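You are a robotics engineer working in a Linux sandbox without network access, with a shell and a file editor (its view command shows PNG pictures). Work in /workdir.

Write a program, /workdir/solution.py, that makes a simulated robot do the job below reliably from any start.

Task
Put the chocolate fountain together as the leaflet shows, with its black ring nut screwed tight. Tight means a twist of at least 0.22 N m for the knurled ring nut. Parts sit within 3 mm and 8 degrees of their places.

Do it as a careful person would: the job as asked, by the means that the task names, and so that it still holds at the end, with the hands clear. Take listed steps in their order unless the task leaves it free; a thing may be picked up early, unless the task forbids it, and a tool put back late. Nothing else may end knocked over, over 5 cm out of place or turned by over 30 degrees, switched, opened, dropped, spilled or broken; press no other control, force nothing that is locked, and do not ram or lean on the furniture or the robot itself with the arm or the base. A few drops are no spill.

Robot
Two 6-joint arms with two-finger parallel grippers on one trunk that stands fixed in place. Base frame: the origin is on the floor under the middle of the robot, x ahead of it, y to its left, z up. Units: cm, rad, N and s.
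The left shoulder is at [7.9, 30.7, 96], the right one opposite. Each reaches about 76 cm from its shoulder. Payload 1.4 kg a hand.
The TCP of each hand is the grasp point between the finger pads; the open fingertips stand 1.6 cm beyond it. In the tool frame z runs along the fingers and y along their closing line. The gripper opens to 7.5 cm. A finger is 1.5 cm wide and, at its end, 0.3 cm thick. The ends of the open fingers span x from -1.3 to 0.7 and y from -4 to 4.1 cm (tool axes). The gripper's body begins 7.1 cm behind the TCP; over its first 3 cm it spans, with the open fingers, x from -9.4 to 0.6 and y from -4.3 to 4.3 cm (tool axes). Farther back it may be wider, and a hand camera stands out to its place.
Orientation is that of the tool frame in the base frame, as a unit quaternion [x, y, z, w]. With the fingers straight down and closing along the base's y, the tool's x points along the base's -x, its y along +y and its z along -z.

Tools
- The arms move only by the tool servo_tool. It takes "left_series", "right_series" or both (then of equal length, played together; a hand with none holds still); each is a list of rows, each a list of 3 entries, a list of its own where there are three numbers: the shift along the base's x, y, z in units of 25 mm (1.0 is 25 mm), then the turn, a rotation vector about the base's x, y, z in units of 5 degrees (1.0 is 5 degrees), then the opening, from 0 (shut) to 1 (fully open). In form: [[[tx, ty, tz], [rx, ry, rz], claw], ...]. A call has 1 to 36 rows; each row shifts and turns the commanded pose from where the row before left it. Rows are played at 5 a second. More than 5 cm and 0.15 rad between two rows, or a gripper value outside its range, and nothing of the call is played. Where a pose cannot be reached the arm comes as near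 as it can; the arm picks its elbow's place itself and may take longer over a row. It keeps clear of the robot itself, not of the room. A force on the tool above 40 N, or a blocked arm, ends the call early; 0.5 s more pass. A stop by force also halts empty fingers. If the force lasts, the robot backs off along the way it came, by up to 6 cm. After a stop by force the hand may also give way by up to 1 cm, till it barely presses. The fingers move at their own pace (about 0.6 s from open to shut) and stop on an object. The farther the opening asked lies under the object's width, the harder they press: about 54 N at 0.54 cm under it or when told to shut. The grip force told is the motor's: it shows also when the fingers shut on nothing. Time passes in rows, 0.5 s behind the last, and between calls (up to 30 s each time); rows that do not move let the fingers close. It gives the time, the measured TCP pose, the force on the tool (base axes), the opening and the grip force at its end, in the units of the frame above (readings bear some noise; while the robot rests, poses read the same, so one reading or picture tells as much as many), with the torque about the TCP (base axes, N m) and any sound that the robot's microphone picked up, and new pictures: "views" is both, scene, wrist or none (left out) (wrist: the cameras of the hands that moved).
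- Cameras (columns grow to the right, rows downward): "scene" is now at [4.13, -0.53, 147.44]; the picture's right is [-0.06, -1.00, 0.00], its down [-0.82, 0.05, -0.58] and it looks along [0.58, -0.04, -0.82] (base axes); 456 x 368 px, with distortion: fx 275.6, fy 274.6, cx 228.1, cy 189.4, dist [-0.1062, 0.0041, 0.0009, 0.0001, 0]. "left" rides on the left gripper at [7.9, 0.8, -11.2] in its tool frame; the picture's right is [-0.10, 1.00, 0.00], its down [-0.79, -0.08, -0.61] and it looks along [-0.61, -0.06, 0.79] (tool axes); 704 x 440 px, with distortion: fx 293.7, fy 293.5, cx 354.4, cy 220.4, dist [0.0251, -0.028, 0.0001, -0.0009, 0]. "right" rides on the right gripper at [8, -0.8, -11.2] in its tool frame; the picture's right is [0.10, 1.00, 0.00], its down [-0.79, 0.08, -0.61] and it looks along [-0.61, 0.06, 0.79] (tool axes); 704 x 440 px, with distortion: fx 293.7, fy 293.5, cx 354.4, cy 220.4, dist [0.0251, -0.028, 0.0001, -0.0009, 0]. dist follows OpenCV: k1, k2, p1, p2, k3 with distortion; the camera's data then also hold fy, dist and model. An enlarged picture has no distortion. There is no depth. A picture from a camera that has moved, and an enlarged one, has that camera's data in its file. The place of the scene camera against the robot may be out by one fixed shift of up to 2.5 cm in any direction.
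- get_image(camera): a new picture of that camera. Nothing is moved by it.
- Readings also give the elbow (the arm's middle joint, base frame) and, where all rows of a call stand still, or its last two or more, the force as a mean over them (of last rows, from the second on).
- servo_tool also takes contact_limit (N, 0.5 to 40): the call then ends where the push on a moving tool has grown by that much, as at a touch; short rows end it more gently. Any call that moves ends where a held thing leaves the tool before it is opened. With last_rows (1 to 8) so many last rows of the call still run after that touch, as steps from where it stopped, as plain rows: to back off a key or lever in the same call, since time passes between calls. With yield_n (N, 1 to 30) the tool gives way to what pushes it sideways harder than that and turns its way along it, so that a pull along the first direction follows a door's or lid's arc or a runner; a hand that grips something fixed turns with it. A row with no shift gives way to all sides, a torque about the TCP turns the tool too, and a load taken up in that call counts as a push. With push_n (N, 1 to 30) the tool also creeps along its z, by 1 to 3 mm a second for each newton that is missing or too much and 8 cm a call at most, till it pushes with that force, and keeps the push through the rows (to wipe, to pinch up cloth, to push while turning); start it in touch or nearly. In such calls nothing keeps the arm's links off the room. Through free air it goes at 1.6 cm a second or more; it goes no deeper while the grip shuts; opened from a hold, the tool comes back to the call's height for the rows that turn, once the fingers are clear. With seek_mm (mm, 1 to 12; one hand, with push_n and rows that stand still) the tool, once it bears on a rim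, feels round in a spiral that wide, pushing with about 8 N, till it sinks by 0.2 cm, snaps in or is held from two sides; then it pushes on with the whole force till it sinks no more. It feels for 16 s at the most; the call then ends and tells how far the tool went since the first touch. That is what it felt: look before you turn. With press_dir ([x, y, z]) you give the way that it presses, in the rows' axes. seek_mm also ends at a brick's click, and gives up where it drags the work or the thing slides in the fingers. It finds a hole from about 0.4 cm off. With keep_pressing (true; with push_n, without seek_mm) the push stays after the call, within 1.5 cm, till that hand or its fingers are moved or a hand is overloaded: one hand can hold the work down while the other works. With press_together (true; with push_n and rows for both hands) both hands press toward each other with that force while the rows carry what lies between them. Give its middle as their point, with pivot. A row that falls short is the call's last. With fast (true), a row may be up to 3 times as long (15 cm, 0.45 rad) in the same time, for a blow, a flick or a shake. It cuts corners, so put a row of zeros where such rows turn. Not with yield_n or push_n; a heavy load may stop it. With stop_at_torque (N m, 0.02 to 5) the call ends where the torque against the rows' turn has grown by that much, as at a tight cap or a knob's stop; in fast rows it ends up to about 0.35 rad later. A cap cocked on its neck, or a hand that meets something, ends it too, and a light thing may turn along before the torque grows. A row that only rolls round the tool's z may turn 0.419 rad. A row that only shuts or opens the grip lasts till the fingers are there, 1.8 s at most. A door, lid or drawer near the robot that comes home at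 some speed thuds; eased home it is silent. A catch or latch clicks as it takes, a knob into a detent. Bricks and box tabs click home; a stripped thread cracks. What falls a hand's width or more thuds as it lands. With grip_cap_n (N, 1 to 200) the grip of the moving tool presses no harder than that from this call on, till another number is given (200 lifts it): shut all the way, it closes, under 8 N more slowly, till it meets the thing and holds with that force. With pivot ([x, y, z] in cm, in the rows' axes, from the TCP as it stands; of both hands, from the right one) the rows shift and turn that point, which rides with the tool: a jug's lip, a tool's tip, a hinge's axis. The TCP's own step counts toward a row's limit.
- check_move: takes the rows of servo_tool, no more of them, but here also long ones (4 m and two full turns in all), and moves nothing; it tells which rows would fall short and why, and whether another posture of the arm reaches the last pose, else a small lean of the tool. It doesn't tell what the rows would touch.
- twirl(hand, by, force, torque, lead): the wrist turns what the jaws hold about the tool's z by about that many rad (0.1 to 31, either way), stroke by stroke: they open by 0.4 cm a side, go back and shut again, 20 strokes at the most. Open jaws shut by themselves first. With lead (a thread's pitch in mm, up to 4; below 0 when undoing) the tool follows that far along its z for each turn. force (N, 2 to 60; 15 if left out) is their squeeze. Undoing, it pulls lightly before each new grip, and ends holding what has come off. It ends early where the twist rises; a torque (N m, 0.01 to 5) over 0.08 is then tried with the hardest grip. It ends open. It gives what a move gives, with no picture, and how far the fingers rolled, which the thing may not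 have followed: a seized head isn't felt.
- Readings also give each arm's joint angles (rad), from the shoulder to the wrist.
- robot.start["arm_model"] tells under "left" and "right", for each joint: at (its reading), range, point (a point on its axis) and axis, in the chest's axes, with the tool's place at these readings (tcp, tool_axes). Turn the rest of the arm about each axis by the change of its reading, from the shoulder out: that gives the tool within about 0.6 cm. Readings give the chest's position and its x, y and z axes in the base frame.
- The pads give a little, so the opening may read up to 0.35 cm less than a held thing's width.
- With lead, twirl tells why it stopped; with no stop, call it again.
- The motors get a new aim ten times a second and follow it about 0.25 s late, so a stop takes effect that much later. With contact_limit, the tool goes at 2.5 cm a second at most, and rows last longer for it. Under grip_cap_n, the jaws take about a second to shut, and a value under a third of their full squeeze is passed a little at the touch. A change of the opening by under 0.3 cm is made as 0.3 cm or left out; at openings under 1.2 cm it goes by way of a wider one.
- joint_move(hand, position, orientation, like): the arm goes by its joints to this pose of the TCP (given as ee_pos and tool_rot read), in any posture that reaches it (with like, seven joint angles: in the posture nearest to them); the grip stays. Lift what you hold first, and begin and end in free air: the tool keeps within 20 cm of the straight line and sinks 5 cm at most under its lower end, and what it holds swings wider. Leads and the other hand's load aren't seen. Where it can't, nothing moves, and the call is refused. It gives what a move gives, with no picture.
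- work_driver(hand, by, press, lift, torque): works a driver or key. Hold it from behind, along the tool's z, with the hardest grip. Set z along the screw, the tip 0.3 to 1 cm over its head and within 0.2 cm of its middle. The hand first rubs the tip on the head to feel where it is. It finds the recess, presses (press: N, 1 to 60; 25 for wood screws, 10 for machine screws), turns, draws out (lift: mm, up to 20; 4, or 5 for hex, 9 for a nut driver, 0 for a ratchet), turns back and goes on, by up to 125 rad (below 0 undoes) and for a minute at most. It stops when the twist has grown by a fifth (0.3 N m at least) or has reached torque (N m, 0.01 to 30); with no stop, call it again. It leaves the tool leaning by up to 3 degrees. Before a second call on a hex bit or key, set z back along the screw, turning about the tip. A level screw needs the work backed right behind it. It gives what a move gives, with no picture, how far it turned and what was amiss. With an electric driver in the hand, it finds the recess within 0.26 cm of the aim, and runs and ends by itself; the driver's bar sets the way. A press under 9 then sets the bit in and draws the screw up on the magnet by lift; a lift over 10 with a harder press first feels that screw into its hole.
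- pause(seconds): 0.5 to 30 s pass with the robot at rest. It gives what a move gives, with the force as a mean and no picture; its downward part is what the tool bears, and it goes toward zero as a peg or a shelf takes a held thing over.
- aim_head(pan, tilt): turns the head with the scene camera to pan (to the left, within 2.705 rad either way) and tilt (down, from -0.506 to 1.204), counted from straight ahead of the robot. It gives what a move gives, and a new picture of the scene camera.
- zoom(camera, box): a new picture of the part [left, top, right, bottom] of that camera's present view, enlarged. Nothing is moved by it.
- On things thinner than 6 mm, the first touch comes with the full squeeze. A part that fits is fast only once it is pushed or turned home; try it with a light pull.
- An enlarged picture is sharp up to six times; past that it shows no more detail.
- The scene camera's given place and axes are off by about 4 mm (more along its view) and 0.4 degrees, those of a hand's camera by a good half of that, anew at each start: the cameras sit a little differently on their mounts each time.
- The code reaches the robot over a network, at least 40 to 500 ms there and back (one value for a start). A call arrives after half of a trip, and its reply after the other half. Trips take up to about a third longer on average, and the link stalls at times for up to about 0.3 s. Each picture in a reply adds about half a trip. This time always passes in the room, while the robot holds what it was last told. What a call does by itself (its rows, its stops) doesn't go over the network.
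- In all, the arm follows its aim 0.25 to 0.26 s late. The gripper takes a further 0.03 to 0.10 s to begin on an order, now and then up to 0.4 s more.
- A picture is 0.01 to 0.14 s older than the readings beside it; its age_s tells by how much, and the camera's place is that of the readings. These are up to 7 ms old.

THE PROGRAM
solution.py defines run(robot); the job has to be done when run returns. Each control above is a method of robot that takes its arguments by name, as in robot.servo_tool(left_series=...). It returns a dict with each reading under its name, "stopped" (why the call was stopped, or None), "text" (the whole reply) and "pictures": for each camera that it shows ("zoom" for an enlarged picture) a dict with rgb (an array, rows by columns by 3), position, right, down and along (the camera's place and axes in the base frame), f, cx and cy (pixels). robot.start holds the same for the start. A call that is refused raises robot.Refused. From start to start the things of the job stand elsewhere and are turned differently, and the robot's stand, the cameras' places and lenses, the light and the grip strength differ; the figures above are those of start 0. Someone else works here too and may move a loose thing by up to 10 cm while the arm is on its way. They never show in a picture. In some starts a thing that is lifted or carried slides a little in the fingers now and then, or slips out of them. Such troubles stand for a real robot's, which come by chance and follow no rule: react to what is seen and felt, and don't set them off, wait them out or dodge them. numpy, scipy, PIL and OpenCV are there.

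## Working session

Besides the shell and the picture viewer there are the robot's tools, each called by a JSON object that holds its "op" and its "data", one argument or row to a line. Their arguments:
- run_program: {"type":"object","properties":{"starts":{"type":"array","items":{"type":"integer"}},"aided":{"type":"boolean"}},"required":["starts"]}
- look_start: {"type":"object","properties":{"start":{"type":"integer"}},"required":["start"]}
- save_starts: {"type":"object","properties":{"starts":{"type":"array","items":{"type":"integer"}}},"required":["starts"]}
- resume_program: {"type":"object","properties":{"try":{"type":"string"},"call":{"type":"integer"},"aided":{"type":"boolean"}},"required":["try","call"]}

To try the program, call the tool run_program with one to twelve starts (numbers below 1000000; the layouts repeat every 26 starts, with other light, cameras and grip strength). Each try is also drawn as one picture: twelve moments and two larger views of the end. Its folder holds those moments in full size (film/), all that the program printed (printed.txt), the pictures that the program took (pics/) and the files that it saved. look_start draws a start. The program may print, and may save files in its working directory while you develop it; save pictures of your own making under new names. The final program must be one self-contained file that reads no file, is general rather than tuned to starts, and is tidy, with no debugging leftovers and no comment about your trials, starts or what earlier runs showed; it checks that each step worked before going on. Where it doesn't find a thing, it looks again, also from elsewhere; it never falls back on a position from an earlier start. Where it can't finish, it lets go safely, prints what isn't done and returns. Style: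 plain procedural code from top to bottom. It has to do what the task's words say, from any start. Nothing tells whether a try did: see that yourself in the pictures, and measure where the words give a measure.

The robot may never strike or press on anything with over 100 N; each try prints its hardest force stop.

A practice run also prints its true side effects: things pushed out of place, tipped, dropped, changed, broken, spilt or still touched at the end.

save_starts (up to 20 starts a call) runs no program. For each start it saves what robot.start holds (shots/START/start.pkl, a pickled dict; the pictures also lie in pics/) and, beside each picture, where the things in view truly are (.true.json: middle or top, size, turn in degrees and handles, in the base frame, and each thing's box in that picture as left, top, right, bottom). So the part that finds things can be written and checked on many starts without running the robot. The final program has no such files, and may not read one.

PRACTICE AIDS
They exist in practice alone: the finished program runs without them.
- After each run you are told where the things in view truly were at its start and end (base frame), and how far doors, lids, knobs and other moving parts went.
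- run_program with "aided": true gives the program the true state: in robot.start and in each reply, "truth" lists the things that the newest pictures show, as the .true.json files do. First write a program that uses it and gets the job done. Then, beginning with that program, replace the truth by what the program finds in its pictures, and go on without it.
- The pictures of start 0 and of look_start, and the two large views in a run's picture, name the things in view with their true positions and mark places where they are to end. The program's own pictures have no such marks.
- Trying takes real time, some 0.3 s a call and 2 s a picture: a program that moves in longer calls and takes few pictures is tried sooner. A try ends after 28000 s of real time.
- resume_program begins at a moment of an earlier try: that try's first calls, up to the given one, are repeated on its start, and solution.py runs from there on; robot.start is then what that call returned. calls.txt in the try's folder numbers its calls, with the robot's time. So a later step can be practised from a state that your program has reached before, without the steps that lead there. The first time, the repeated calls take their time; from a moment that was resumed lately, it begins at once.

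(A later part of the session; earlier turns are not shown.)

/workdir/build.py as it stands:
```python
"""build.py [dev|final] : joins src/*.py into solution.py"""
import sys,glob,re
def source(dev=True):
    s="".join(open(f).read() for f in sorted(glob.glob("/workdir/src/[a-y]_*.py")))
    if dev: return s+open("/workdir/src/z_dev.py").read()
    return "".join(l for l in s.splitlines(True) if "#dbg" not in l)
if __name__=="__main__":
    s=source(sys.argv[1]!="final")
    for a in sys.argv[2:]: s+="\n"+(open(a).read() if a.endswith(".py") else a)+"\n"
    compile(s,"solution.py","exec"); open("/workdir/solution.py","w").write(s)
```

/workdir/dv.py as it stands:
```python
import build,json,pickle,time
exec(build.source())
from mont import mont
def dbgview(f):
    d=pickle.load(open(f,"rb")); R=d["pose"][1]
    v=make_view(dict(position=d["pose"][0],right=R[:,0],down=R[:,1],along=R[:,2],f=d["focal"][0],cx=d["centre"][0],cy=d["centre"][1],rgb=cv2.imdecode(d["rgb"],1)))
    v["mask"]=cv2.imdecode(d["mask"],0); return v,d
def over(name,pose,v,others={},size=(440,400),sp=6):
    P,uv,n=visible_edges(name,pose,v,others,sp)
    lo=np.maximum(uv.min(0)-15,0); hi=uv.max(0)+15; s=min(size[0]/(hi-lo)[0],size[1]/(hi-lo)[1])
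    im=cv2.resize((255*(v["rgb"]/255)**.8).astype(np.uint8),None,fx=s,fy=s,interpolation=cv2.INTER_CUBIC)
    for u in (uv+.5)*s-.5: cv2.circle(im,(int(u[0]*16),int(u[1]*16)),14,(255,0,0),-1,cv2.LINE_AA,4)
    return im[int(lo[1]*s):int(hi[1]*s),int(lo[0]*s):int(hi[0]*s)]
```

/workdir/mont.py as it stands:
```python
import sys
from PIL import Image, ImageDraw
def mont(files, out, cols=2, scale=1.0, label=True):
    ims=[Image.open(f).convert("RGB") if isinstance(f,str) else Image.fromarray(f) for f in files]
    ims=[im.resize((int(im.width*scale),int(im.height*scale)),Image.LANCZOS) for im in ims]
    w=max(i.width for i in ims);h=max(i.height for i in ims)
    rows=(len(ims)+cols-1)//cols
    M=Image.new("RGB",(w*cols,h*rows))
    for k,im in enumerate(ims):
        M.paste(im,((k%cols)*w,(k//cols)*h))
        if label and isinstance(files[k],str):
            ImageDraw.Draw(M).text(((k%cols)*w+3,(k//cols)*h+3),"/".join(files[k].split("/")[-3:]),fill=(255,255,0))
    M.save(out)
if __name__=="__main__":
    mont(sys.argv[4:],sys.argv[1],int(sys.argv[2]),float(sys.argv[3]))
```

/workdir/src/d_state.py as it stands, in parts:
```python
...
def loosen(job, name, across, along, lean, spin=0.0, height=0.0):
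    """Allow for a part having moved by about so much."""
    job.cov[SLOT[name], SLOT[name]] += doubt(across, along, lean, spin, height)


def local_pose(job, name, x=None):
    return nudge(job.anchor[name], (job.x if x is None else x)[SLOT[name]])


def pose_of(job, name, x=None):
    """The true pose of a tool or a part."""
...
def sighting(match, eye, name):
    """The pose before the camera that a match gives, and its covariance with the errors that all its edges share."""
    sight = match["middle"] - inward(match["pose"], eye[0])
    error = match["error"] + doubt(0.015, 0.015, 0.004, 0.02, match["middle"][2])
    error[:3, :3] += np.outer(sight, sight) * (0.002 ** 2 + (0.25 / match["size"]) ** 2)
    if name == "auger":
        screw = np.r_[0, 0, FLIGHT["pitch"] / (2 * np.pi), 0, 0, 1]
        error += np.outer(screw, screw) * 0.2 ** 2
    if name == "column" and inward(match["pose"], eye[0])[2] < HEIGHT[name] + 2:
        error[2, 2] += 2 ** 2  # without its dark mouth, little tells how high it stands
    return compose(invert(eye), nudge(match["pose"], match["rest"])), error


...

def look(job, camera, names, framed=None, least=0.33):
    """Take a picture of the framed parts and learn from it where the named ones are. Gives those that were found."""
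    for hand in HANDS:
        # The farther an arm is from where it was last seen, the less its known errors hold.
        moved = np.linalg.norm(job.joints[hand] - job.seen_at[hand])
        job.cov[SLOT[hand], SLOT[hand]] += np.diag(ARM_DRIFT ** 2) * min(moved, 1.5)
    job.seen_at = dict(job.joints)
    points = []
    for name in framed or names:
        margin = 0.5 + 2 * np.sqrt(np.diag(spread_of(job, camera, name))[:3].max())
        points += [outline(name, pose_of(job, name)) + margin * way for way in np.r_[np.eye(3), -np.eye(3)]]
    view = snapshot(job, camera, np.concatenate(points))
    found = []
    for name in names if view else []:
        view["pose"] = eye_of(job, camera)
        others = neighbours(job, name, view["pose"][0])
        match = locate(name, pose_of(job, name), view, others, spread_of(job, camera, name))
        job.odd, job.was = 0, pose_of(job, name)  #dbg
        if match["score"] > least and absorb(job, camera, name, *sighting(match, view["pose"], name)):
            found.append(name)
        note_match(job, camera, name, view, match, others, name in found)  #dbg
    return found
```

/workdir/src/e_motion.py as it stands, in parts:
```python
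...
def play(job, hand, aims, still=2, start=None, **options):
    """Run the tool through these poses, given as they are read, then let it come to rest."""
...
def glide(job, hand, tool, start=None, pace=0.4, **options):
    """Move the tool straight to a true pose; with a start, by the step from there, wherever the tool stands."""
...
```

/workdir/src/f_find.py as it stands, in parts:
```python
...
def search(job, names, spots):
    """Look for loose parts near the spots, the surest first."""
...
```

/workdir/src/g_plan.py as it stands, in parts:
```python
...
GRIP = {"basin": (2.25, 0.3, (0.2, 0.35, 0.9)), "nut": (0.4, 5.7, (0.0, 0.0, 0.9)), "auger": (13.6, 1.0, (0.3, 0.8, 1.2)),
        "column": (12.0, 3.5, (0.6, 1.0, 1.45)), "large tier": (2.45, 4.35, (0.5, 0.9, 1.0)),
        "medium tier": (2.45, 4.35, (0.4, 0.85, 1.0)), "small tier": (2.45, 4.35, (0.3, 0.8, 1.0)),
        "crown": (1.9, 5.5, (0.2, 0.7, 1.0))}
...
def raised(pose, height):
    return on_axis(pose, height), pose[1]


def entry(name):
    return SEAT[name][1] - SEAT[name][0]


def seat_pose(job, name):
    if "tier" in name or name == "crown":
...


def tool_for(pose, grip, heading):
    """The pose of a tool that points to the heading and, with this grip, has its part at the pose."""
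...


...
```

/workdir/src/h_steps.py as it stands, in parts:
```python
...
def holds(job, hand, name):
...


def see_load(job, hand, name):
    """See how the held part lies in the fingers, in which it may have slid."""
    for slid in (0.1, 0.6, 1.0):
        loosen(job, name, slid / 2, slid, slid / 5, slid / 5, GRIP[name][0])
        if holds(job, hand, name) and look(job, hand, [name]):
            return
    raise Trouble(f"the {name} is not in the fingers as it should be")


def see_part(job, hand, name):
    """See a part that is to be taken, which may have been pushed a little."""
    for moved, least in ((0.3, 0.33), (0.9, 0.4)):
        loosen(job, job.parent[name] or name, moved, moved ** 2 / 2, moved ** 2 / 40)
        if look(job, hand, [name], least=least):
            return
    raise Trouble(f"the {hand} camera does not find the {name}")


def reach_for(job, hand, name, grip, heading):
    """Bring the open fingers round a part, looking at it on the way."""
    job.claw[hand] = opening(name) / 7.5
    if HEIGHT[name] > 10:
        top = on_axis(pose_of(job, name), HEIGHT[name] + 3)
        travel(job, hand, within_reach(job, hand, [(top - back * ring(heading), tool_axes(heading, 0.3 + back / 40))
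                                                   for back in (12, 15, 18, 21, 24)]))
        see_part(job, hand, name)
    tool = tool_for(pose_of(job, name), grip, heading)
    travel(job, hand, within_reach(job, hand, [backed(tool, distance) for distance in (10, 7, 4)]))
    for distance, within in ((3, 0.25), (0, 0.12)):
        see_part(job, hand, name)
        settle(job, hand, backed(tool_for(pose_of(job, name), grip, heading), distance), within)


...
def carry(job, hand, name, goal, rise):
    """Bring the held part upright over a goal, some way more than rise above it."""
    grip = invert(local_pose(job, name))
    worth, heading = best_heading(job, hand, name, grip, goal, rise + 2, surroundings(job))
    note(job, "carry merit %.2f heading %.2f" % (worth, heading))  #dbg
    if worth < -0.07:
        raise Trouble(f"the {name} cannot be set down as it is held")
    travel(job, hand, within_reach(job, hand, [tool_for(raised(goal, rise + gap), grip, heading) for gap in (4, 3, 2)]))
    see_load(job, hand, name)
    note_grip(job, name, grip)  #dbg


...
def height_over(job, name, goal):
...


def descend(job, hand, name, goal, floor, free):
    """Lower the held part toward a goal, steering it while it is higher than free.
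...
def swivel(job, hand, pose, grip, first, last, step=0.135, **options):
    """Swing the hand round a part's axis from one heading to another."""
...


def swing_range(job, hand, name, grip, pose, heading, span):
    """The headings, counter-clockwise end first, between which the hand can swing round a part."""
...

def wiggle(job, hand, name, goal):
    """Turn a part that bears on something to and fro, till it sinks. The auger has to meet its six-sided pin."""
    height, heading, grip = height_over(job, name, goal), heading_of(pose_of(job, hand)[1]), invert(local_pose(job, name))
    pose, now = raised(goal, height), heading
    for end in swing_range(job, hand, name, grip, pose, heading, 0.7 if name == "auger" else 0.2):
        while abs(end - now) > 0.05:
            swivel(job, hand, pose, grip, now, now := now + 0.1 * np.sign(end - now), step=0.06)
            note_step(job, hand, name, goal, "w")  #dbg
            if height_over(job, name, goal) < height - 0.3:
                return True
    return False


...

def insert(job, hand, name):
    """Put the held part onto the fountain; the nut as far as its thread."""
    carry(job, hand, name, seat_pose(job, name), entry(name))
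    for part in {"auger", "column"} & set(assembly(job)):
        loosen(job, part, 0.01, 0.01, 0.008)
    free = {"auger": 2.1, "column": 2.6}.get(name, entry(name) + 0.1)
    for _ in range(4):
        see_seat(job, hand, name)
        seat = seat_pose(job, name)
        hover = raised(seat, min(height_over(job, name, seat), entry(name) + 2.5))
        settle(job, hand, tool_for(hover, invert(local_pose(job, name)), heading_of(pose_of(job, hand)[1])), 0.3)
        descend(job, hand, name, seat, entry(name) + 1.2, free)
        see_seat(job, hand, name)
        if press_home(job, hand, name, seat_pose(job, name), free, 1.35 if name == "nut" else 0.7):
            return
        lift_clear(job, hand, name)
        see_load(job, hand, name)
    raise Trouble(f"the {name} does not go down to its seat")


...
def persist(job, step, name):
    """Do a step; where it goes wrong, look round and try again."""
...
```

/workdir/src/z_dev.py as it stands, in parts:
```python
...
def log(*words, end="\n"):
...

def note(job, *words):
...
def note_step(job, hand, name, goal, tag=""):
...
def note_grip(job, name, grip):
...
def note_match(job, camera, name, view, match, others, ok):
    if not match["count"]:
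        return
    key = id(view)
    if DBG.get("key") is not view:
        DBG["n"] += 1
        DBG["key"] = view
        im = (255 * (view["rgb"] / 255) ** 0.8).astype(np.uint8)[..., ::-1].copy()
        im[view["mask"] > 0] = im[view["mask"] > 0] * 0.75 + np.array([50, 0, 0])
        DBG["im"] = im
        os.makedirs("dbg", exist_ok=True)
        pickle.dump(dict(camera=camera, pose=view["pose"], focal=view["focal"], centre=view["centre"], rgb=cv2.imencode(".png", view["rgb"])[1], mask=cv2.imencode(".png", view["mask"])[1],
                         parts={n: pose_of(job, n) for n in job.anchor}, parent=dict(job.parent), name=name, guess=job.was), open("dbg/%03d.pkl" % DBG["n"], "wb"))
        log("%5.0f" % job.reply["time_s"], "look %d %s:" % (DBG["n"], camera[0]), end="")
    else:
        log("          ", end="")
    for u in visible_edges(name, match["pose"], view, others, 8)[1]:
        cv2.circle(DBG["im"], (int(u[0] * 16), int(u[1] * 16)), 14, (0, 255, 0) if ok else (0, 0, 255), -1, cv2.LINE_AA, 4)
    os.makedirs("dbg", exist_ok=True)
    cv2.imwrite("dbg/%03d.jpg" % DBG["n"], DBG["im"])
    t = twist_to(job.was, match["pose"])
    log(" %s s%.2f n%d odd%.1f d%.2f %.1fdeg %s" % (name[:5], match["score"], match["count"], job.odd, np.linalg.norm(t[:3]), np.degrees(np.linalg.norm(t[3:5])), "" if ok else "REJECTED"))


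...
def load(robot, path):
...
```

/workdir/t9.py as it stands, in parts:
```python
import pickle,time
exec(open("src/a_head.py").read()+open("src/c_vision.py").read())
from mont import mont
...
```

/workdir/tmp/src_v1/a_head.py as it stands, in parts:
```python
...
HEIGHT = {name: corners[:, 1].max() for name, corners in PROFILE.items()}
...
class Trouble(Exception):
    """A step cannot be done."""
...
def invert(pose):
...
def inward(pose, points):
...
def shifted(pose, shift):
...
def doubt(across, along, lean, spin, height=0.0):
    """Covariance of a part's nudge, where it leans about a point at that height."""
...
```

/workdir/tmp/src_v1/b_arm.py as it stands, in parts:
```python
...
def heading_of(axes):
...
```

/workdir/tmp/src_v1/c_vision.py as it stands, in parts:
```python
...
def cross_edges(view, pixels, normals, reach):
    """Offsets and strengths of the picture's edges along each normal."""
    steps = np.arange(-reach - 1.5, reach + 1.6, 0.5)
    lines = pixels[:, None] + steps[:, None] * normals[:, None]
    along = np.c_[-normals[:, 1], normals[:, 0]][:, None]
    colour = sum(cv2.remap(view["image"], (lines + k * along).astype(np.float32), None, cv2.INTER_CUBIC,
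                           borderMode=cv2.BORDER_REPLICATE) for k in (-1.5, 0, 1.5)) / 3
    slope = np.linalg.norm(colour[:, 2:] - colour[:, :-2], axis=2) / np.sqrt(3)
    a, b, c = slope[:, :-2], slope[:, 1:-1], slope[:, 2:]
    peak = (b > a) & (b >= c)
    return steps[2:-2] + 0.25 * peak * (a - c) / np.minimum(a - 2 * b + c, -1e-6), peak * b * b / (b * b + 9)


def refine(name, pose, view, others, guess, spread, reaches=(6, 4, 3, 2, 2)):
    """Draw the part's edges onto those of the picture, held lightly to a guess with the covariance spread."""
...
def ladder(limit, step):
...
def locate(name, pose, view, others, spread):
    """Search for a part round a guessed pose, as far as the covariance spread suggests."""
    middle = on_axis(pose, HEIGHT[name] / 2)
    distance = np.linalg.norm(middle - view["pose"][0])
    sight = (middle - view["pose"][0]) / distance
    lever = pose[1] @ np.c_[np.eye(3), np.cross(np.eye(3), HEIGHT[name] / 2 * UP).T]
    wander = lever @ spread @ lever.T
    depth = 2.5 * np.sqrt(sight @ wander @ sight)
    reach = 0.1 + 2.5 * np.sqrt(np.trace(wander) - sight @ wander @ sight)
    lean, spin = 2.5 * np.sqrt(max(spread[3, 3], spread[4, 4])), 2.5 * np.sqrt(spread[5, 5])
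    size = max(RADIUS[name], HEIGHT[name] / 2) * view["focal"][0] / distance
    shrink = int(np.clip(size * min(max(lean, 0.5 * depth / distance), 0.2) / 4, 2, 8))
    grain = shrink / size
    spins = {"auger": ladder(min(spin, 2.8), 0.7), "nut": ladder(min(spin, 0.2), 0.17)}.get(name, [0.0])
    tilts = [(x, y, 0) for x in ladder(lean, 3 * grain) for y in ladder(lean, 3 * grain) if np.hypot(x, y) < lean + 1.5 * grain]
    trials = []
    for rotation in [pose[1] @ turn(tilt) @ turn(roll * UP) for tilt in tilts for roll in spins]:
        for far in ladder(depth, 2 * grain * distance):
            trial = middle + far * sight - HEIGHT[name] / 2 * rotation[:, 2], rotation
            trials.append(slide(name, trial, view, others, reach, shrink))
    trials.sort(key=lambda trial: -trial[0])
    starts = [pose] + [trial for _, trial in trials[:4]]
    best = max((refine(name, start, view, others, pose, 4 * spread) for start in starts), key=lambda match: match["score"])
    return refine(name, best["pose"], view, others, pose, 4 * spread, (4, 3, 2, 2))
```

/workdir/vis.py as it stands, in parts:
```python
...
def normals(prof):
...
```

```bash
cd /workdir; cat > t17.py <<'E'
exec(open("dv.py").read())
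import glob,re,collections,sys
rng=np.random.default_rng(0)
cases=[]
for r in sorted(glob.glob("runs/02[02]_*")):
    fs=sorted(glob.glob(r+"/dbg/*.pkl")); per=collections.defaultdict(list)
    ok={int(m[1]):float(m[2]) for l in open(r+"/log.txt") for m in [re.search(r"look (\d+) \w: \w+ s(\S+)",l)] if m}
    for f in fs:
        d=pickle.load(open(f,"rb")); n=d["name"]
        if ok.get(int(f[-7:-4]),0)>0.22 and d["camera"]!="scene" and d["parent"][n]!="base": per[n].append(f)
    for n,l in per.items():
        k=4 if n in("auger","column") else 1
        cases+=[(f,fs) for f in rng.choice(l,min(k,len(l)),replace=False)]
data=[]
for f,fs in cases:
    v,d=dbgview(f); n=d["name"]
    while True:
        w,e=dbgview(rng.choice(fs))
        if e["camera"]!="scene" and e["name"]!=n: break
    w=dict(v,image=np.ascontiguousarray(w["image"][::-1]),flow={})
    sp=doubt(.3,.4,.03,.05,HEIGHT[n]/2)
    data.append((n,v,w,d["guess"],sp))
print(len(data))
def variant(half,taps):
    def ce(view, pixels, normals, reach):
        steps = np.arange(-reach - 1.5, reach + 1.6, 0.5)
        lines = pixels[:, None] + steps[:, None] * normals[:, None]
        along = np.c_[-normals[:, 1], normals[:, 0]][:, None]
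        colour = sum(cv2.remap(view["image"], (lines + k * along).astype(np.float32), None, cv2.INTER_CUBIC, borderMode=cv2.BORDER_REPLICATE) for k in taps) / len(taps)
        slope = np.linalg.norm(colour[:, 2:] - colour[:, :-2], axis=2) / np.sqrt(3)
        a, b, c = slope[:, :-2], slope[:, 1:-1], slope[:, 2:]
        peak = (b > a) & (b >= c)
        return steps[2:-2] + 0.25 * peak * (a - c) / np.minimum(a - 2 * b + c, -1e-6), peak * b * b / (b * b + half**2)
    return ce
for half,taps in ((3,(-1.5,0,1.5)),(2,(-1.5,0,1.5)),(2,(-4,-2,0,2,4)),(1.4,(-4,-2,0,2,4))):
    cross_edges=variant(half,taps); R=collections.defaultdict(list)
    for n,v,w,g,sp in data:
        R[n if n in("auger","column") else "other"].append((locate(n,g,v,{},sp)["score"],locate(n,g,w,{},sp)["score"]))
    print(half,len(taps),*["%s true %s null %s |"%(n,np.round(np.percentile(np.array(x)[:,0],[0,10,50]),2),np.round(np.percentile(np.array(x)[:,1],[50,90,100]),2)) for n,x in R.items()],flush=True)
E
time python t17.py
```

```text
86
3 3 other true [0.29 0.43 0.51] null [0.07 0.11 0.19] | auger true [0.3  0.37 0.49] null [0.08 0.12 0.15] | column true [0.26 0.31 0.43] null [0.08 0.13 0.14] |
2 3 other true [0.34 0.45 0.55] null [0.09 0.14 0.21] | auger true [0.37 0.41 0.53] null [0.1  0.15 0.19] | column true [0.29 0.34 0.46] null [0.1  0.15 0.18] |
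2 5 other true [0.34 0.44 0.54] null [0.08 0.14 0.2 ] | auger true [0.37 0.4  0.56] null [0.1  0.13 0.17] | column true [0.29 0.33 0.44] null [0.1  0.14 0.15] |
1.4 5 other true [0.34 0.45 0.56] null [0.1  0.15 0.22] | auger true [0.4  0.43 0.58] null [0.12 0.16 0.2 ] | column true [0.33 0.36 0.46] null [0.13 0.16 0.18] |
real	3m49.826s
user	3m44.011s
sys	0m1.686s
```

```bash
cd /workdir; cat > ed.py <<'E'
def sub(f,a,b):
    s=open(f).read(); assert s.count(a)==1,(f,a,s.count(a)); open(f,"w").write(s.replace(a,b))
def swap(f,first,nxt,new):
    s=open(f).read(); a=s.index(first); b=s.index(nxt,a+1) if nxt else len(s); open(f,"w").write(s[:a]+new+s[b:])
A="src/a_head.py"; B="src/b_arm.py"; V="src/c_vision.py"; D="src/d_state.py"; M="src/e_motion.py"; F="src/f_find.py"; G="src/g_plan.py"; H="src/h_steps.py"; Z="src/z_dev.py"
E
python - <<'E'
exec(open("ed.py").read())
sub(V,"for k in (-1.5, 0, 1.5)) / 3","for k in (-4, -2, 0, 2, 4)) / 5")
sub(V,"peak * b * b / (b * b + 9)","peak * b * b / (b * b + 4)")
sub(V,'''    best = max((refine(name, start, view, others, pose, 4 * spread) for start in starts), key=lambda match: match["score"])
''','''    if name == "column":
        starts += [shifted(starts[1], (rise - inward(pose, starts[1][0])[2]) * pose[1][:, 2])
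                   for rise in ladder(0.3 + 2.5 * np.sqrt(spread[2, 2]), 0.3)]
    best = max((refine(name, start, view, others, pose, 4 * spread) for start in starts),
               key=lambda match: (match["score"] - 0.1) * (match["count"] + 10))
''')
sub(D,"error[2, 2] += 2 ** 2","error[2, 2] += 0.3 ** 2")
sub(D,"framed=None, least=0.33","framed=None, least=0.3")
swap(H,"def see_load(","def reach_for(",'''def see_load(job, hand, name):
    """See how the held part lies in the fingers, in which it may have slid."""
    for camera, slid, least in ((hand, 0.1, 0.42), (hand, 0.5, 0.26), ("scene", 0.3, 0.36), (hand, 1.2, 0.28)):
        loosen(job, name, slid / 2, slid, slid / 5, slid / 5, GRIP[name][0])
        if holds(job, hand, name) and look(job, camera, [name], least=least):
            return
    raise Trouble(f"the {name} is not in the fingers as it should be")


def see_part(job, hand, name):
    """See a part that is to be taken, which may have been pushed a little."""
    for moved, least in ((0.3, 0.42), (0.9, 0.28)):
        loosen(job, job.parent[name] or name, moved, moved ** 2 / 2, moved ** 2 / 40)
        if look(job, hand, [name], least=least):
            return
    raise Trouble(f"the {hand} camera does not find the {name}")


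''')
sub(H,'''tool_for(raised(goal, rise + gap), grip, heading) for gap in (4, 3, 2)]))
    see_load(job, hand, name)
    note_grip(job, name, grip)  #dbg
''','''tool_for(raised(goal, rise + gap), grip, heading) for gap in (4, 3, 2)]))
''')
sub(H,'''    carry(job, hand, name, seat_pose(job, name), entry(name))
''','''    carry(job, hand, name, seat_pose(job, name), entry(name))
    grip = invert(local_pose(job, name))  #dbg
    see_load(job, hand, name)
    note_grip(job, name, grip)  #dbg
''')
swap(H,"def wiggle(","def insert(",'''def meet_pin(job, hand, goal):
    """Turn the pressing auger to and fro till it sinks onto its six-sided pin."""
    height, heading = height_over(job, "auger", goal), heading_of(pose_of(job, hand)[1])
    pose, grip, now = raised(goal, height), invert(local_pose(job, "auger")), heading
    for end in swing_range(job, hand, "auger", grip, pose, heading, 0.7):
        while abs(end - now) > 0.05 and height_over(job, "auger", goal) > height - 0.3:
            swivel(job, hand, pose, grip, now, now := now + 0.1 * np.sign(end - now), 0.06)
            note_step(job, hand, "auger", goal, "w")  #dbg


def press_home(job, hand, name, goal, free, enough):
    """Lower the held part till it bears, and work it down if that is too high. Tells whether it is down."""
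    for _ in range(4):
        pressed = descend(job, hand, name, goal, -1.5, free)
        height = height_over(job, name, goal)
        on_pin = name == "auger" and enough < height < 1.75
        if on_pin:
            meet_pin(job, hand, goal)
        glide(job, hand, shifted(pose_of(job, hand), max(pressed - height + height_over(job, name, goal), 0) * goal[1][:, 2]))
        if height > enough and not on_pin:
            play(job, hand, [], 3, push_n=7, seek_mm=4, press_dir=list(-goal[1][:, 2]))
            note_step(job, hand, name, goal, "seek")  #dbg
        sank = height_over(job, name, goal) < height - 0.25
        note(job, "pressed %.2f at %.2f" % (pressed, height), "sank" if sank else "", job.reply.get(hand + "_mean force"))  #dbg
        if not sank:
            break
    return height_over(job, name, goal) < enough


''')
sub(Z,'''name=name, guess=job.was)''','''name=name, guess=job.was, others=others)''')
E
cat > e10.py <<'E'
def run(robot):
    job = load(robot, "/workdir/runs/022_start9/job_9.pkl")
    persist(job, mount, "nut")
E
python build.py dev e10.py; grep "SAVED 9" runs/022_start9/log.txt; awk '$2>138 && $2<150' runs/022_start9/calls.txt | head -20; grep -B3 -A3 "SAVED 9" runs/022_start9/log.txt | cut -c1-100
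```

```text
  141 SAVED 9
116 140.7 s servo_tool
117 140.8 s zoom
118 141.1 s zoom
119 141.5 s zoom
120 141.8 s zoom
121 142.4 s zoom
122 142.7 s zoom
123 143.0 s zoom
124 143.3 s zoom
125 143.5 s zoom
  141 look 30 s: base s0.43 n191 odd2.2 d0.14 0.4deg 
           basin s0.60 n498 odd0.3 d0.01 0.1deg 
  141 SEATED basin [-0.02  0.   -0.03] 0.1 deg
  141 SAVED 9
  141 look 31 s: basin s0.63 n492 odd0.2 d0.04 0.0deg 
           base s0.47 n171 odd1.3 d0.10 0.3deg 
  141 look 32 s: nut s0.56 n198 odd0.1 d0.07 0.1deg 
```

{"op": "resume_program", "data": {
  "try": "022_start9",
  "call": 116,
  "aided": true
}}

```text
start 9: the program ran to its end; ended at 214 s after 48 calls; force stops 0; side effects: none; picture: runs/023_start9/film.png
truly, at the start (base frame, cm): fountain base middle [43.7, 11.8, 78.3], turned 37.0 degrees; fountain basin middle [46.6, 37.7, 76.7], turned -96.0 degrees; fountain auger middle [42.6, -25.0, 82.8], turned -90.0 degrees; fountain column middle [61.6, -18.0, 82.1], turned 99.0 degrees; large fountain tier middle [49.1, -8.4, 77.1], turned -14.0 degrees; medium fountain tier middle [34.3, -12.9, 77.1], turned 8.0 degrees; small fountain tier middle [27.1, -31.7, 76.7], turned 91.0 degrees; fountain crown middle [32.5, 50.8, 76.6], turned -52.0 degrees; knurled ring nut middle [25.0, 33.6, 75.5], turned -36.0 degrees; green peg board middle [41.1, -17.5, 75.3], turned -90.0 degrees; green draining board middle [41.8, 38.2, 74.5], turned -96.0 degrees; leaflet middle [71.3, 12.6, 87.3], turned -88.0 degrees
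truly, at the end (base frame, cm): fountain base middle [43.7, 11.8, 78.3], turned 37.0 degrees; fountain basin middle [43.5, 12.1, 81.9], turned -131.0 degrees; fountain auger middle [42.6, -25.0, 82.8], turned -90.0 degrees; fountain column middle [61.6, -18.0, 82.1], turned 99.0 degrees; large fountain tier middle [49.1, -8.4, 77.1], turned -14.0 degrees; medium fountain tier middle [34.3, -12.9, 77.1], turned 8.0 degrees; small fountain tier middle [27.1, -31.7, 76.7], turned 91.0 degrees; fountain crown middle [32.5, 50.8, 76.6], turned -52.0 degrees; knurled ring nut middle [43.5, 12.1, 82.2], turned -85.0 degrees; green draining board middle [41.8, 38.2, 74.5], turned -96.0 degrees
```

```bash
cd /workdir; grep -v "travel\|look .* s:\|^        " runs/023_start9/log.txt | cut -c1-260
```

```text
  141 TAKE nut right tilt 0.90 heading 1.87 [25.4 33.5 76.4]
  155 look 9 r: nut s0.51 n263 odd1.4 d0.59 0.7deg 
  158 look 10 r: nut s0.63 n340 odd1.7 d0.52 0.2deg 
  164 grip 5.66 52.1
  165 look 11 r: nut s0.61 n296 odd0.7 d0.13 0.3deg 
  165 in hand [-0.04 -0.08 -0.29] [-0.3  0.  -0. ]
  165 carry merit 1.35 heading 0.84
  170 look 12 r: nut s0.40 n287 odd0.0 d0.22 1.2deg REJECTED
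  170 look 13 r: nut s0.49 n286 odd1.8 d0.36 0.6deg 
  170 in hand [ 0.11 -0.35  0.01] [0.5 0.4 0. ]
  170 look 15 r: nut s0.43 n147 odd1.4 d0.05 0.3deg 
  170 off [-0.44  0.49  6.15]
  176    step [0.05, -0.11, 3.86] 0.2deg [1.08, 1.07, 0.54]
  177    step [0.07, -0.0, 3.66] 0.2deg [0.15, 0.37, 0.81]
  178    step [-0.0, 0.01, 3.16] 0.1deg [-1.0, -0.88, 0.79]
  178 look 17 r: nut s0.44 n166 odd1.1 d0.04 0.2deg 
  178 off [ 0.1  -0.15  3.21]
  180    step [0.12, -0.08, 2.86] 0.2deg [-0.69, -0.59, 0.79]
  181    step [0.09, -0.05, 2.48] 0.2deg [0.11, 0.3, 1.1]
  183    step [0.02, -0.09, 2.05] 0.1deg [0.36, -0.15, 0.69]
  184    step [0.07, 0.03, 1.89] 0.1deg [-1.9, -2.08, 1.11]
  185    step [0.05, 0.05, 1.88] 0.2deg [-1.38, -1.92, 3.22]
  196    move r 3 [ 0.03 -0.12 -1.04] [-1.6 -3.9 -0.3] [-0.8, -2.5, 1.0] stopped in row 3 (right hand): it sank and bears again, or is held from two sides; the commanded pose is now the measured one
  196    TEXT the right tool went since the first touch: [-0.14, -0.11, -0.99]
  196    TEXT stopped in row 3 (right hand): it sank and bears again, or is held from two sides; the commanded pose is now the measured one
  196    stepseek [0.07, -0.05, 0.93] 3.9deg [-3.98, -4.04, 7.1]
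  196 pressed 0.63 at 1.88 sank [-3.98, -4.04, 7.1]
  198    step [0.05, -0.04, 0.9] 3.9deg [-2.47, -2.3, 3.78]
  199    step [0.07, -0.05, 0.88] 3.9deg [-3.72, -4.03, 5.23]
  200    step [0.08, -0.07, 0.86] 4.1deg [-3.82, -4.27, 7.4]
  201 pressed 1.13 at 0.86  [-1.68, -0.81, 0.8]
  205 look 18 r: nut s0.53 n248 odd1.2 d0.32 0.2deg 
  214 SEATED nut [-0.01 -0.01  0.77] 0.2 deg
```

```bash
cd /workdir; python mont.py tmp/a.png 3 0.9 runs/023_start9/dbg/{011,012,013,015,016,017}.jpg
```

```text
(no output)
```

View /workdir/tmp/a.png

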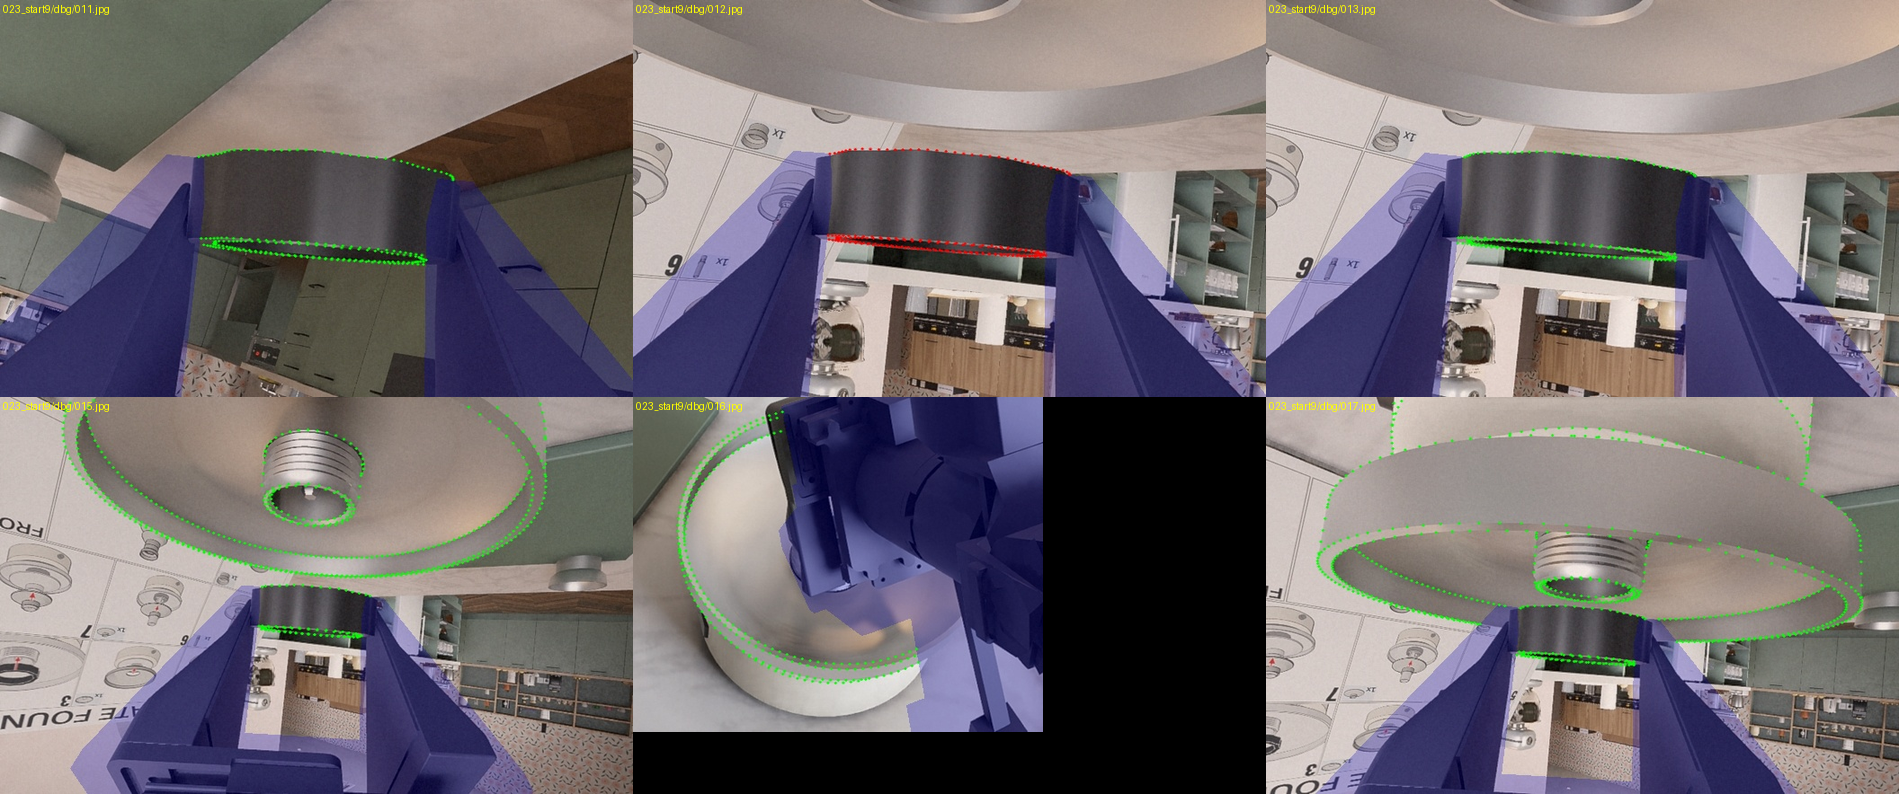

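```bash
cd /workdir && ls && wc -l src/* && cat build.py ed.py st.py && cat src/a_head.py src/b_arm.py
```

```text
__pycache__
build.py
calib.py
calib2.py
dev.py
dv.py
e1.py
e10.py
e2.py
e3.py
e4.py
e5.py
e6.py
e7.py
e8.py
e9.py
ed.py
kin.py
lay.py
mont.py
p1.py
p2.py
pics
runs
shapes0.py
shapes1.py
shots
solution.py
src
st.py
start0
t1.py
t10.py
t11.py
t12.py
t13.py
t14.py
t15.py
t16.py
t17.py
t2.py
t3.py
t4.py
t5.py
t6.py
t7.py
t8.py
t9.py
tmp
vis.py
  123 src/a_head.py
   68 src/b_arm.py
  212 src/c_vision.py
  218 src/d_state.py
  165 src/e_motion.py
  161 src/f_find.py
  105 src/g_plan.py
  419 src/h_steps.py
  103 src/z_dev.py
 1574 total
"""build.py [dev|final] : joins src/*.py into solution.py"""
import sys,glob,re
def source(dev=True):
    s="".join(open(f).read() for f in sorted(glob.glob("/workdir/src/[a-y]_*.py")))
    if dev: return s+open("/workdir/src/z_dev.py").read()
    return "".join(l for l in s.splitlines(True) if "#dbg" not in l)
if __name__=="__main__":
    s=source(sys.argv[1]!="final")
    for a in sys.argv[2:]: s+="\n"+(open(a).read() if a.endswith(".py") else a)+"\n"
    compile(s,"solution.py","exec"); open("/workdir/solution.py","w").write(s)
def sub(f,a,b):
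    s=open(f).read(); assert s.count(a)==1,(f,a,s.count(a)); open(f,"w").write(s.replace(a,b))
def swap(f,first,nxt,new):
    s=open(f).read(); a=s.index(first); b=s.index(nxt,a+1) if nxt else len(s); open(f,"w").write(s[:a]+new+s[b:])
A="src/a_head.py"; B="src/b_arm.py"; V="src/c_vision.py"; D="src/d_state.py"; M="src/e_motion.py"; F="src/f_find.py"; G="src/g_plan.py"; H="src/h_steps.py"; Z="src/z_dev.py"
"""st.py RUN : short digest of the logs of a run"""
import sys,glob,re,collections
for d in sorted(glob.glob("runs/%s_*"%sys.argv[1]),key=lambda d:int(d.split("start")[1])):
    L=open(d+"/log.txt").read().split("\n"); print("==",d)
    print("  take:"," | ".join(re.sub(r".*TAKE (\w{3})\w*( tier)? (\w)\w* tilt (\S+).*",r"\1 \3 \4",l) for l in L if "TAKE" in l))
    print("  press:"," | ".join(re.sub(r".*pressed \S+ at (\S+) (sank)?.*",r"\1\2",l) for l in L if "pressed" in l))
    print("  seat:"," | ".join(re.sub(r".*SEATED (\w{3}).*\[\s*\S+\s+\S+\s+(\S+)\s*\] (\S+).*",r"\1 \2/\3",l) for l in L if "SEATED" in l))
    print("  nut:",*[l[6:] for l in L if "SCREW" in l],"strokes",sum("turn z" in l for l in L),*[l[6:-20] for l in L if "TWISTS" in l])
    big=[l[:60] for l in L if "in hand" in l and (max(abs(float(x)) for x in re.findall(r"-?\d+\.\d*",l)[:3])>.4 or max(abs(float(x)) for x in re.findall(r"-?\d+\.\d*",l)[3:])>3)]
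    if big: print("  slid:",*big)
    odd=[l.strip()[:50] for l in L if "odd" in l and float(re.search(r"odd(\S+)",l)[1])>4]
    if odd: print("  odd:"," | ".join(odd[:8]))
    for l in L:
        if "TEXT" in l and "torque grew" not in l: print("  ",l[:200])
"""Put the chocolate fountain together: basin, ring nut, auger, column, three tiers, crown.

Every part is a solid of revolution whose edges are fitted to the pictures. The frame of the scene
camera serves as the world. What the hand cameras see of known parts tells how far each arm truly
lies from its readings. Lengths are in cm, angles in rad; a pose is a pair (position, rotation matrix).
"""
from types import SimpleNamespace

import cv2
import numpy as np
from scipy.spatial.transform import Rotation

UP = np.array([0.0, 0.0, 1.0])
HANDS = ("left", "right")
SIDE = {"left": 1, "right": -1}


def tier(radius):
    dome = [(radius + (2.15 - radius) * share, 0.59 + 1.89 * share, 0) for share in (1 / 3, 2 / 3)]
    return [(radius - 0.3, 0, 0), (radius, 0, 1), (radius - 0.04, 0.4, 1), *dome, (2.15, 2.29, 1), (2.15, 4.2, 1),
            (1.785, 4.2, 1), (1.785, 1.15, 0), (2.15, 0.9, 0), (2.15, 1.8, 0)]


# Half cross-sections as corners (radius, height, shows as an edge), counter-clockwise.
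PROFILE = {name: np.array(corners, float) for name, corners in {
    "base": [(0, 0, 0), (7.4, 0, 0), (7.4, 5, 1), (6, 6, 1), (6, 6.2, 1), (2.24, 6.2, 0), (2.24, 8.25, 0),
             (2.09, 8.6, 1), (1.92, 8.6, 1), (1.78, 8.42, 1), (1.78, 6.2, 0), (0, 6.2, 0)],
    "basin": [(2.29, 0, 0), (4.5, 0, 0), (8.78, 1.87, 1), (8.9, 3.4, 1), (8.58, 3.4, 1), (8.49, 2.1, 1),
              (4.5, 0.39, 0), (2.29, 0.39, 1)],
    "nut": [(2.27, 0.19, 1), (2.48, 0, 0), (2.8, 0, 1), (2.8, 1.6, 1), (2.27, 1.6, 1)],
    "auger": [(0, 0, 0), (0.92, 0, 1), (0.92, 1.94, 1), (0.5, 2.3, 0), (0.5, 15.55, 0), (0.35, 15.7, 1), (0, 15.7, 0)],
    "column": [(1.43, 0, 0), (1.75, 0.35, 0), (1.75, 4.6, 0), (2.15, 4.6, 1), (2.15, 5.02, 1), (1.75, 5.02, 0),
               (1.75, 15.8, 0), (1.44, 16.2, 1)],
    "large tier": tier(6.19),
    "medium tier": tier(5.0),
    "small tier": tier(3.91),
    "crown": [(1.78, 0.15, 1), (2.15, 0, 1), (2.15, 1.5, 1), (2.65, 2.0, 0), (2.8, 3.2, 1), (2.59, 3.2, 1),
              (1.78, 1.5, 1)],
}.items()}
HEIGHT = {name: corners[:, 1].max() for name, corners in PROFILE.items()}
RADIUS = {name: corners[:, 0].max() for name, corners in PROFILE.items()} | {"auger": 1.3}
LOBES, LOBE_DEPTH = 12, 0.021
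FLIGHT = dict(pitch=2.233, start=2.5, taper=11.7, end=14.0, thick=0.215)


class Trouble(Exception):
    """A step cannot be done."""


# ---------------------------------------------------------------- geometry

def unit(v):
    v = np.asarray(v, float)
    return v / (np.linalg.norm(v, axis=-1, keepdims=True) + 1e-12)


def turn(vector):
    return cv2.Rodrigues(np.array(vector, float))[0]


def turn_vector(matrix):
    return Rotation.from_matrix(matrix).as_rotvec()


def swing(a, b):
    """The least rotation that takes the direction a to b."""
    axis = np.cross(a, b)
    return turn(unit(axis) * np.arctan2(np.linalg.norm(axis), np.dot(a, b)))


def angle(a, b):
    return np.arccos(np.clip(np.dot(a, b), -1, 1))


def compose(a, b):
    return a[0] + a[1] @ b[0], a[1] @ b[1]


def invert(pose):
    return -pose[0] @ pose[1], pose[1].T


def outward(pose, points):
    return points @ pose[1].T + pose[0]


def inward(pose, points):
    return (points - pose[0]) @ pose[1]


def nudge(pose, twist):
    """Shift and turn a pose in its own axes."""
    return compose(pose, (twist[:3], turn(twist[3:])))


def twist_to(a, b):
    """The nudge that takes the pose a to b."""
    return np.r_[inward(a, b[0]), turn_vector(a[1].T @ b[1])]


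def shifted(pose, shift):
    return pose[0] + shift, pose[1]


def on_axis(pose, height):
    return pose[0] + height * pose[1][:, 2]


def upright(pose, heading):
    """The pose with the same place and axis whose x points to the heading."""
    return pose[0], swing(UP, pose[1][:, 2]) @ turn(heading * UP)


def doubt(across, along, lean, spin, height=0.0):
    """Covariance of a part's nudge, where it leans about a point at that height."""
    lever = np.eye(6)
    lever[0, 4], lever[1, 3] = -height, height
    return lever @ np.diag(np.square([across, across, along, lean, lean, spin])) @ lever.T


def ring(angles):
    return np.stack([np.cos(angles), np.sin(angles), 0 * angles], -1)



# ---------------------------------------------------------------- the arms

UPPER_ARM, FOREARM, WRIST, HAND, TCP_OFFSET = 26.4, 25.22, 7.4, 16.64, 4.39
WRIST_LIMITS = np.array([1.536, 1.536, 2.059])
PAD = np.array([-0.1, 0.0, 0.6])


def shoulder(hand):
    return np.array([6.0, 30.0 * SIDE[hand], 96.0])


def arm_chain(hand, q):
    """The places of the joints and the pose of the tool. q: bearing, shoulder, elbow, wrist pitch, yaw and roll."""
    out, across = ring(q[0]), ring(q[0] + np.pi / 2)
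    pitch = q[1] + q[2] + 0.2404 + q[3]
    slopes = np.array([np.pi / 2, q[1], q[1] + q[2], pitch, pitch + np.pi / 2])[:, None]
    ways = np.sin(slopes) * out + np.cos(slopes) * UP
    places = shoulder(hand) + np.cumsum(ways[:4] * [[2], [UPPER_ARM], [FOREARM], [WRIST]], 0)
    z = np.cos(q[4]) * ways[3] + np.sin(q[4]) * across
    x = turn(q[5] * z) @ ways[4]
    return places, (places[3] + HAND * z + TCP_OFFSET * x, np.column_stack([x, np.cross(z, x), z]))


def arm_joints(hand, tool):
    """Joint angles for a tool pose, and how much farther the arm could stretch."""
    x, z = tool[1][:, 0], tool[1][:, 2]
    wrist = tool[0] - HAND * z - TCP_OFFSET * x - shoulder(hand)
    bearing = np.arctan2(wrist[1], wrist[0])
    out, across = ring(bearing), ring(bearing + np.pi / 2)
    pitch = np.arctan2(z @ out, z[2]) % (2 * np.pi)
    r, h = wrist @ out - 2 - WRIST * np.sin(pitch), wrist[2] - WRIST * np.cos(pitch)
    elbow = np.arccos(np.clip((r * r + h * h - UPPER_ARM ** 2 - FOREARM ** 2) / (2 * UPPER_ARM * FOREARM), -1, 1))
    lift = np.arctan2(r, h) - np.arctan2(FOREARM * np.sin(elbow), UPPER_ARM + FOREARM * np.cos(elbow))
    level = np.cos(pitch) * out - np.sin(pitch) * UP
    q = np.array([bearing, lift, elbow, pitch - lift - elbow - 0.2404, np.arcsin(np.clip(z @ across, -1, 1)),
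                  np.arctan2(x @ np.cross(z, level), x @ level)])
    return q, UPPER_ARM + FOREARM - np.hypot(r, h)


def tool_axes(heading, tilt):
    """Fingers that lean from straight down toward the heading, closing on a level line."""
    return turn(heading * UP) @ turn([0, -tilt, 0]) @ np.diag([-1.0, 1, -1])


def heading_of(axes):
    return np.arctan2(-axes[0, 1], axes[1, 1])


def box(xs, ys, zs):
    return np.array([[[(x, y, z) for x in xs] for y in ys] for z in zs], float)


def hand_blocks(width):
    """The hand as eight-cornered blocks in the tool's frame: fingers, their rack, palm, wrist, motor and camera."""
    y = width / 2
    finger = np.array([[[(0, y, 1.6), (0.7, y, 1.6)], [(0, y + 0.3, 1.6), (0.7, y + 0.3, 1.6)]],
                       [[(-5.2, y, -6), (0.6, y, -7)], [(-2.5, y + 2.5, -7), (0.6, y + 2.5, -7)]]])
    return np.array([finger, finger * (1, -1, 1), box((-5.2, 0.6), (-4.6, 4.6), (-7.5, -6.3)),
                     box((-9.4, 0.6), (-4.6, 4.6), (-11, -7.1)), box((-7.6, -1.2), (-3.2, 3.2), (-20, -11)),
                     box((-15, -4.4), (-3.2, 3.2), (-20, -13.3)), box((0.6, 6.5), (-1.5, 1.5), (-13.2, -10.5)),
                     box((6.4, 9.6), (-2.4, 2.4), (-13.6, -10.2))])


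def hand_points(width):
    share = np.linspace([1, 0], [0, 1], 5)
    return np.einsum("ai,bj,ck,nijkd->nabcd", share, share[::2], share, hand_blocks(width)).reshape(-1, 3)
```

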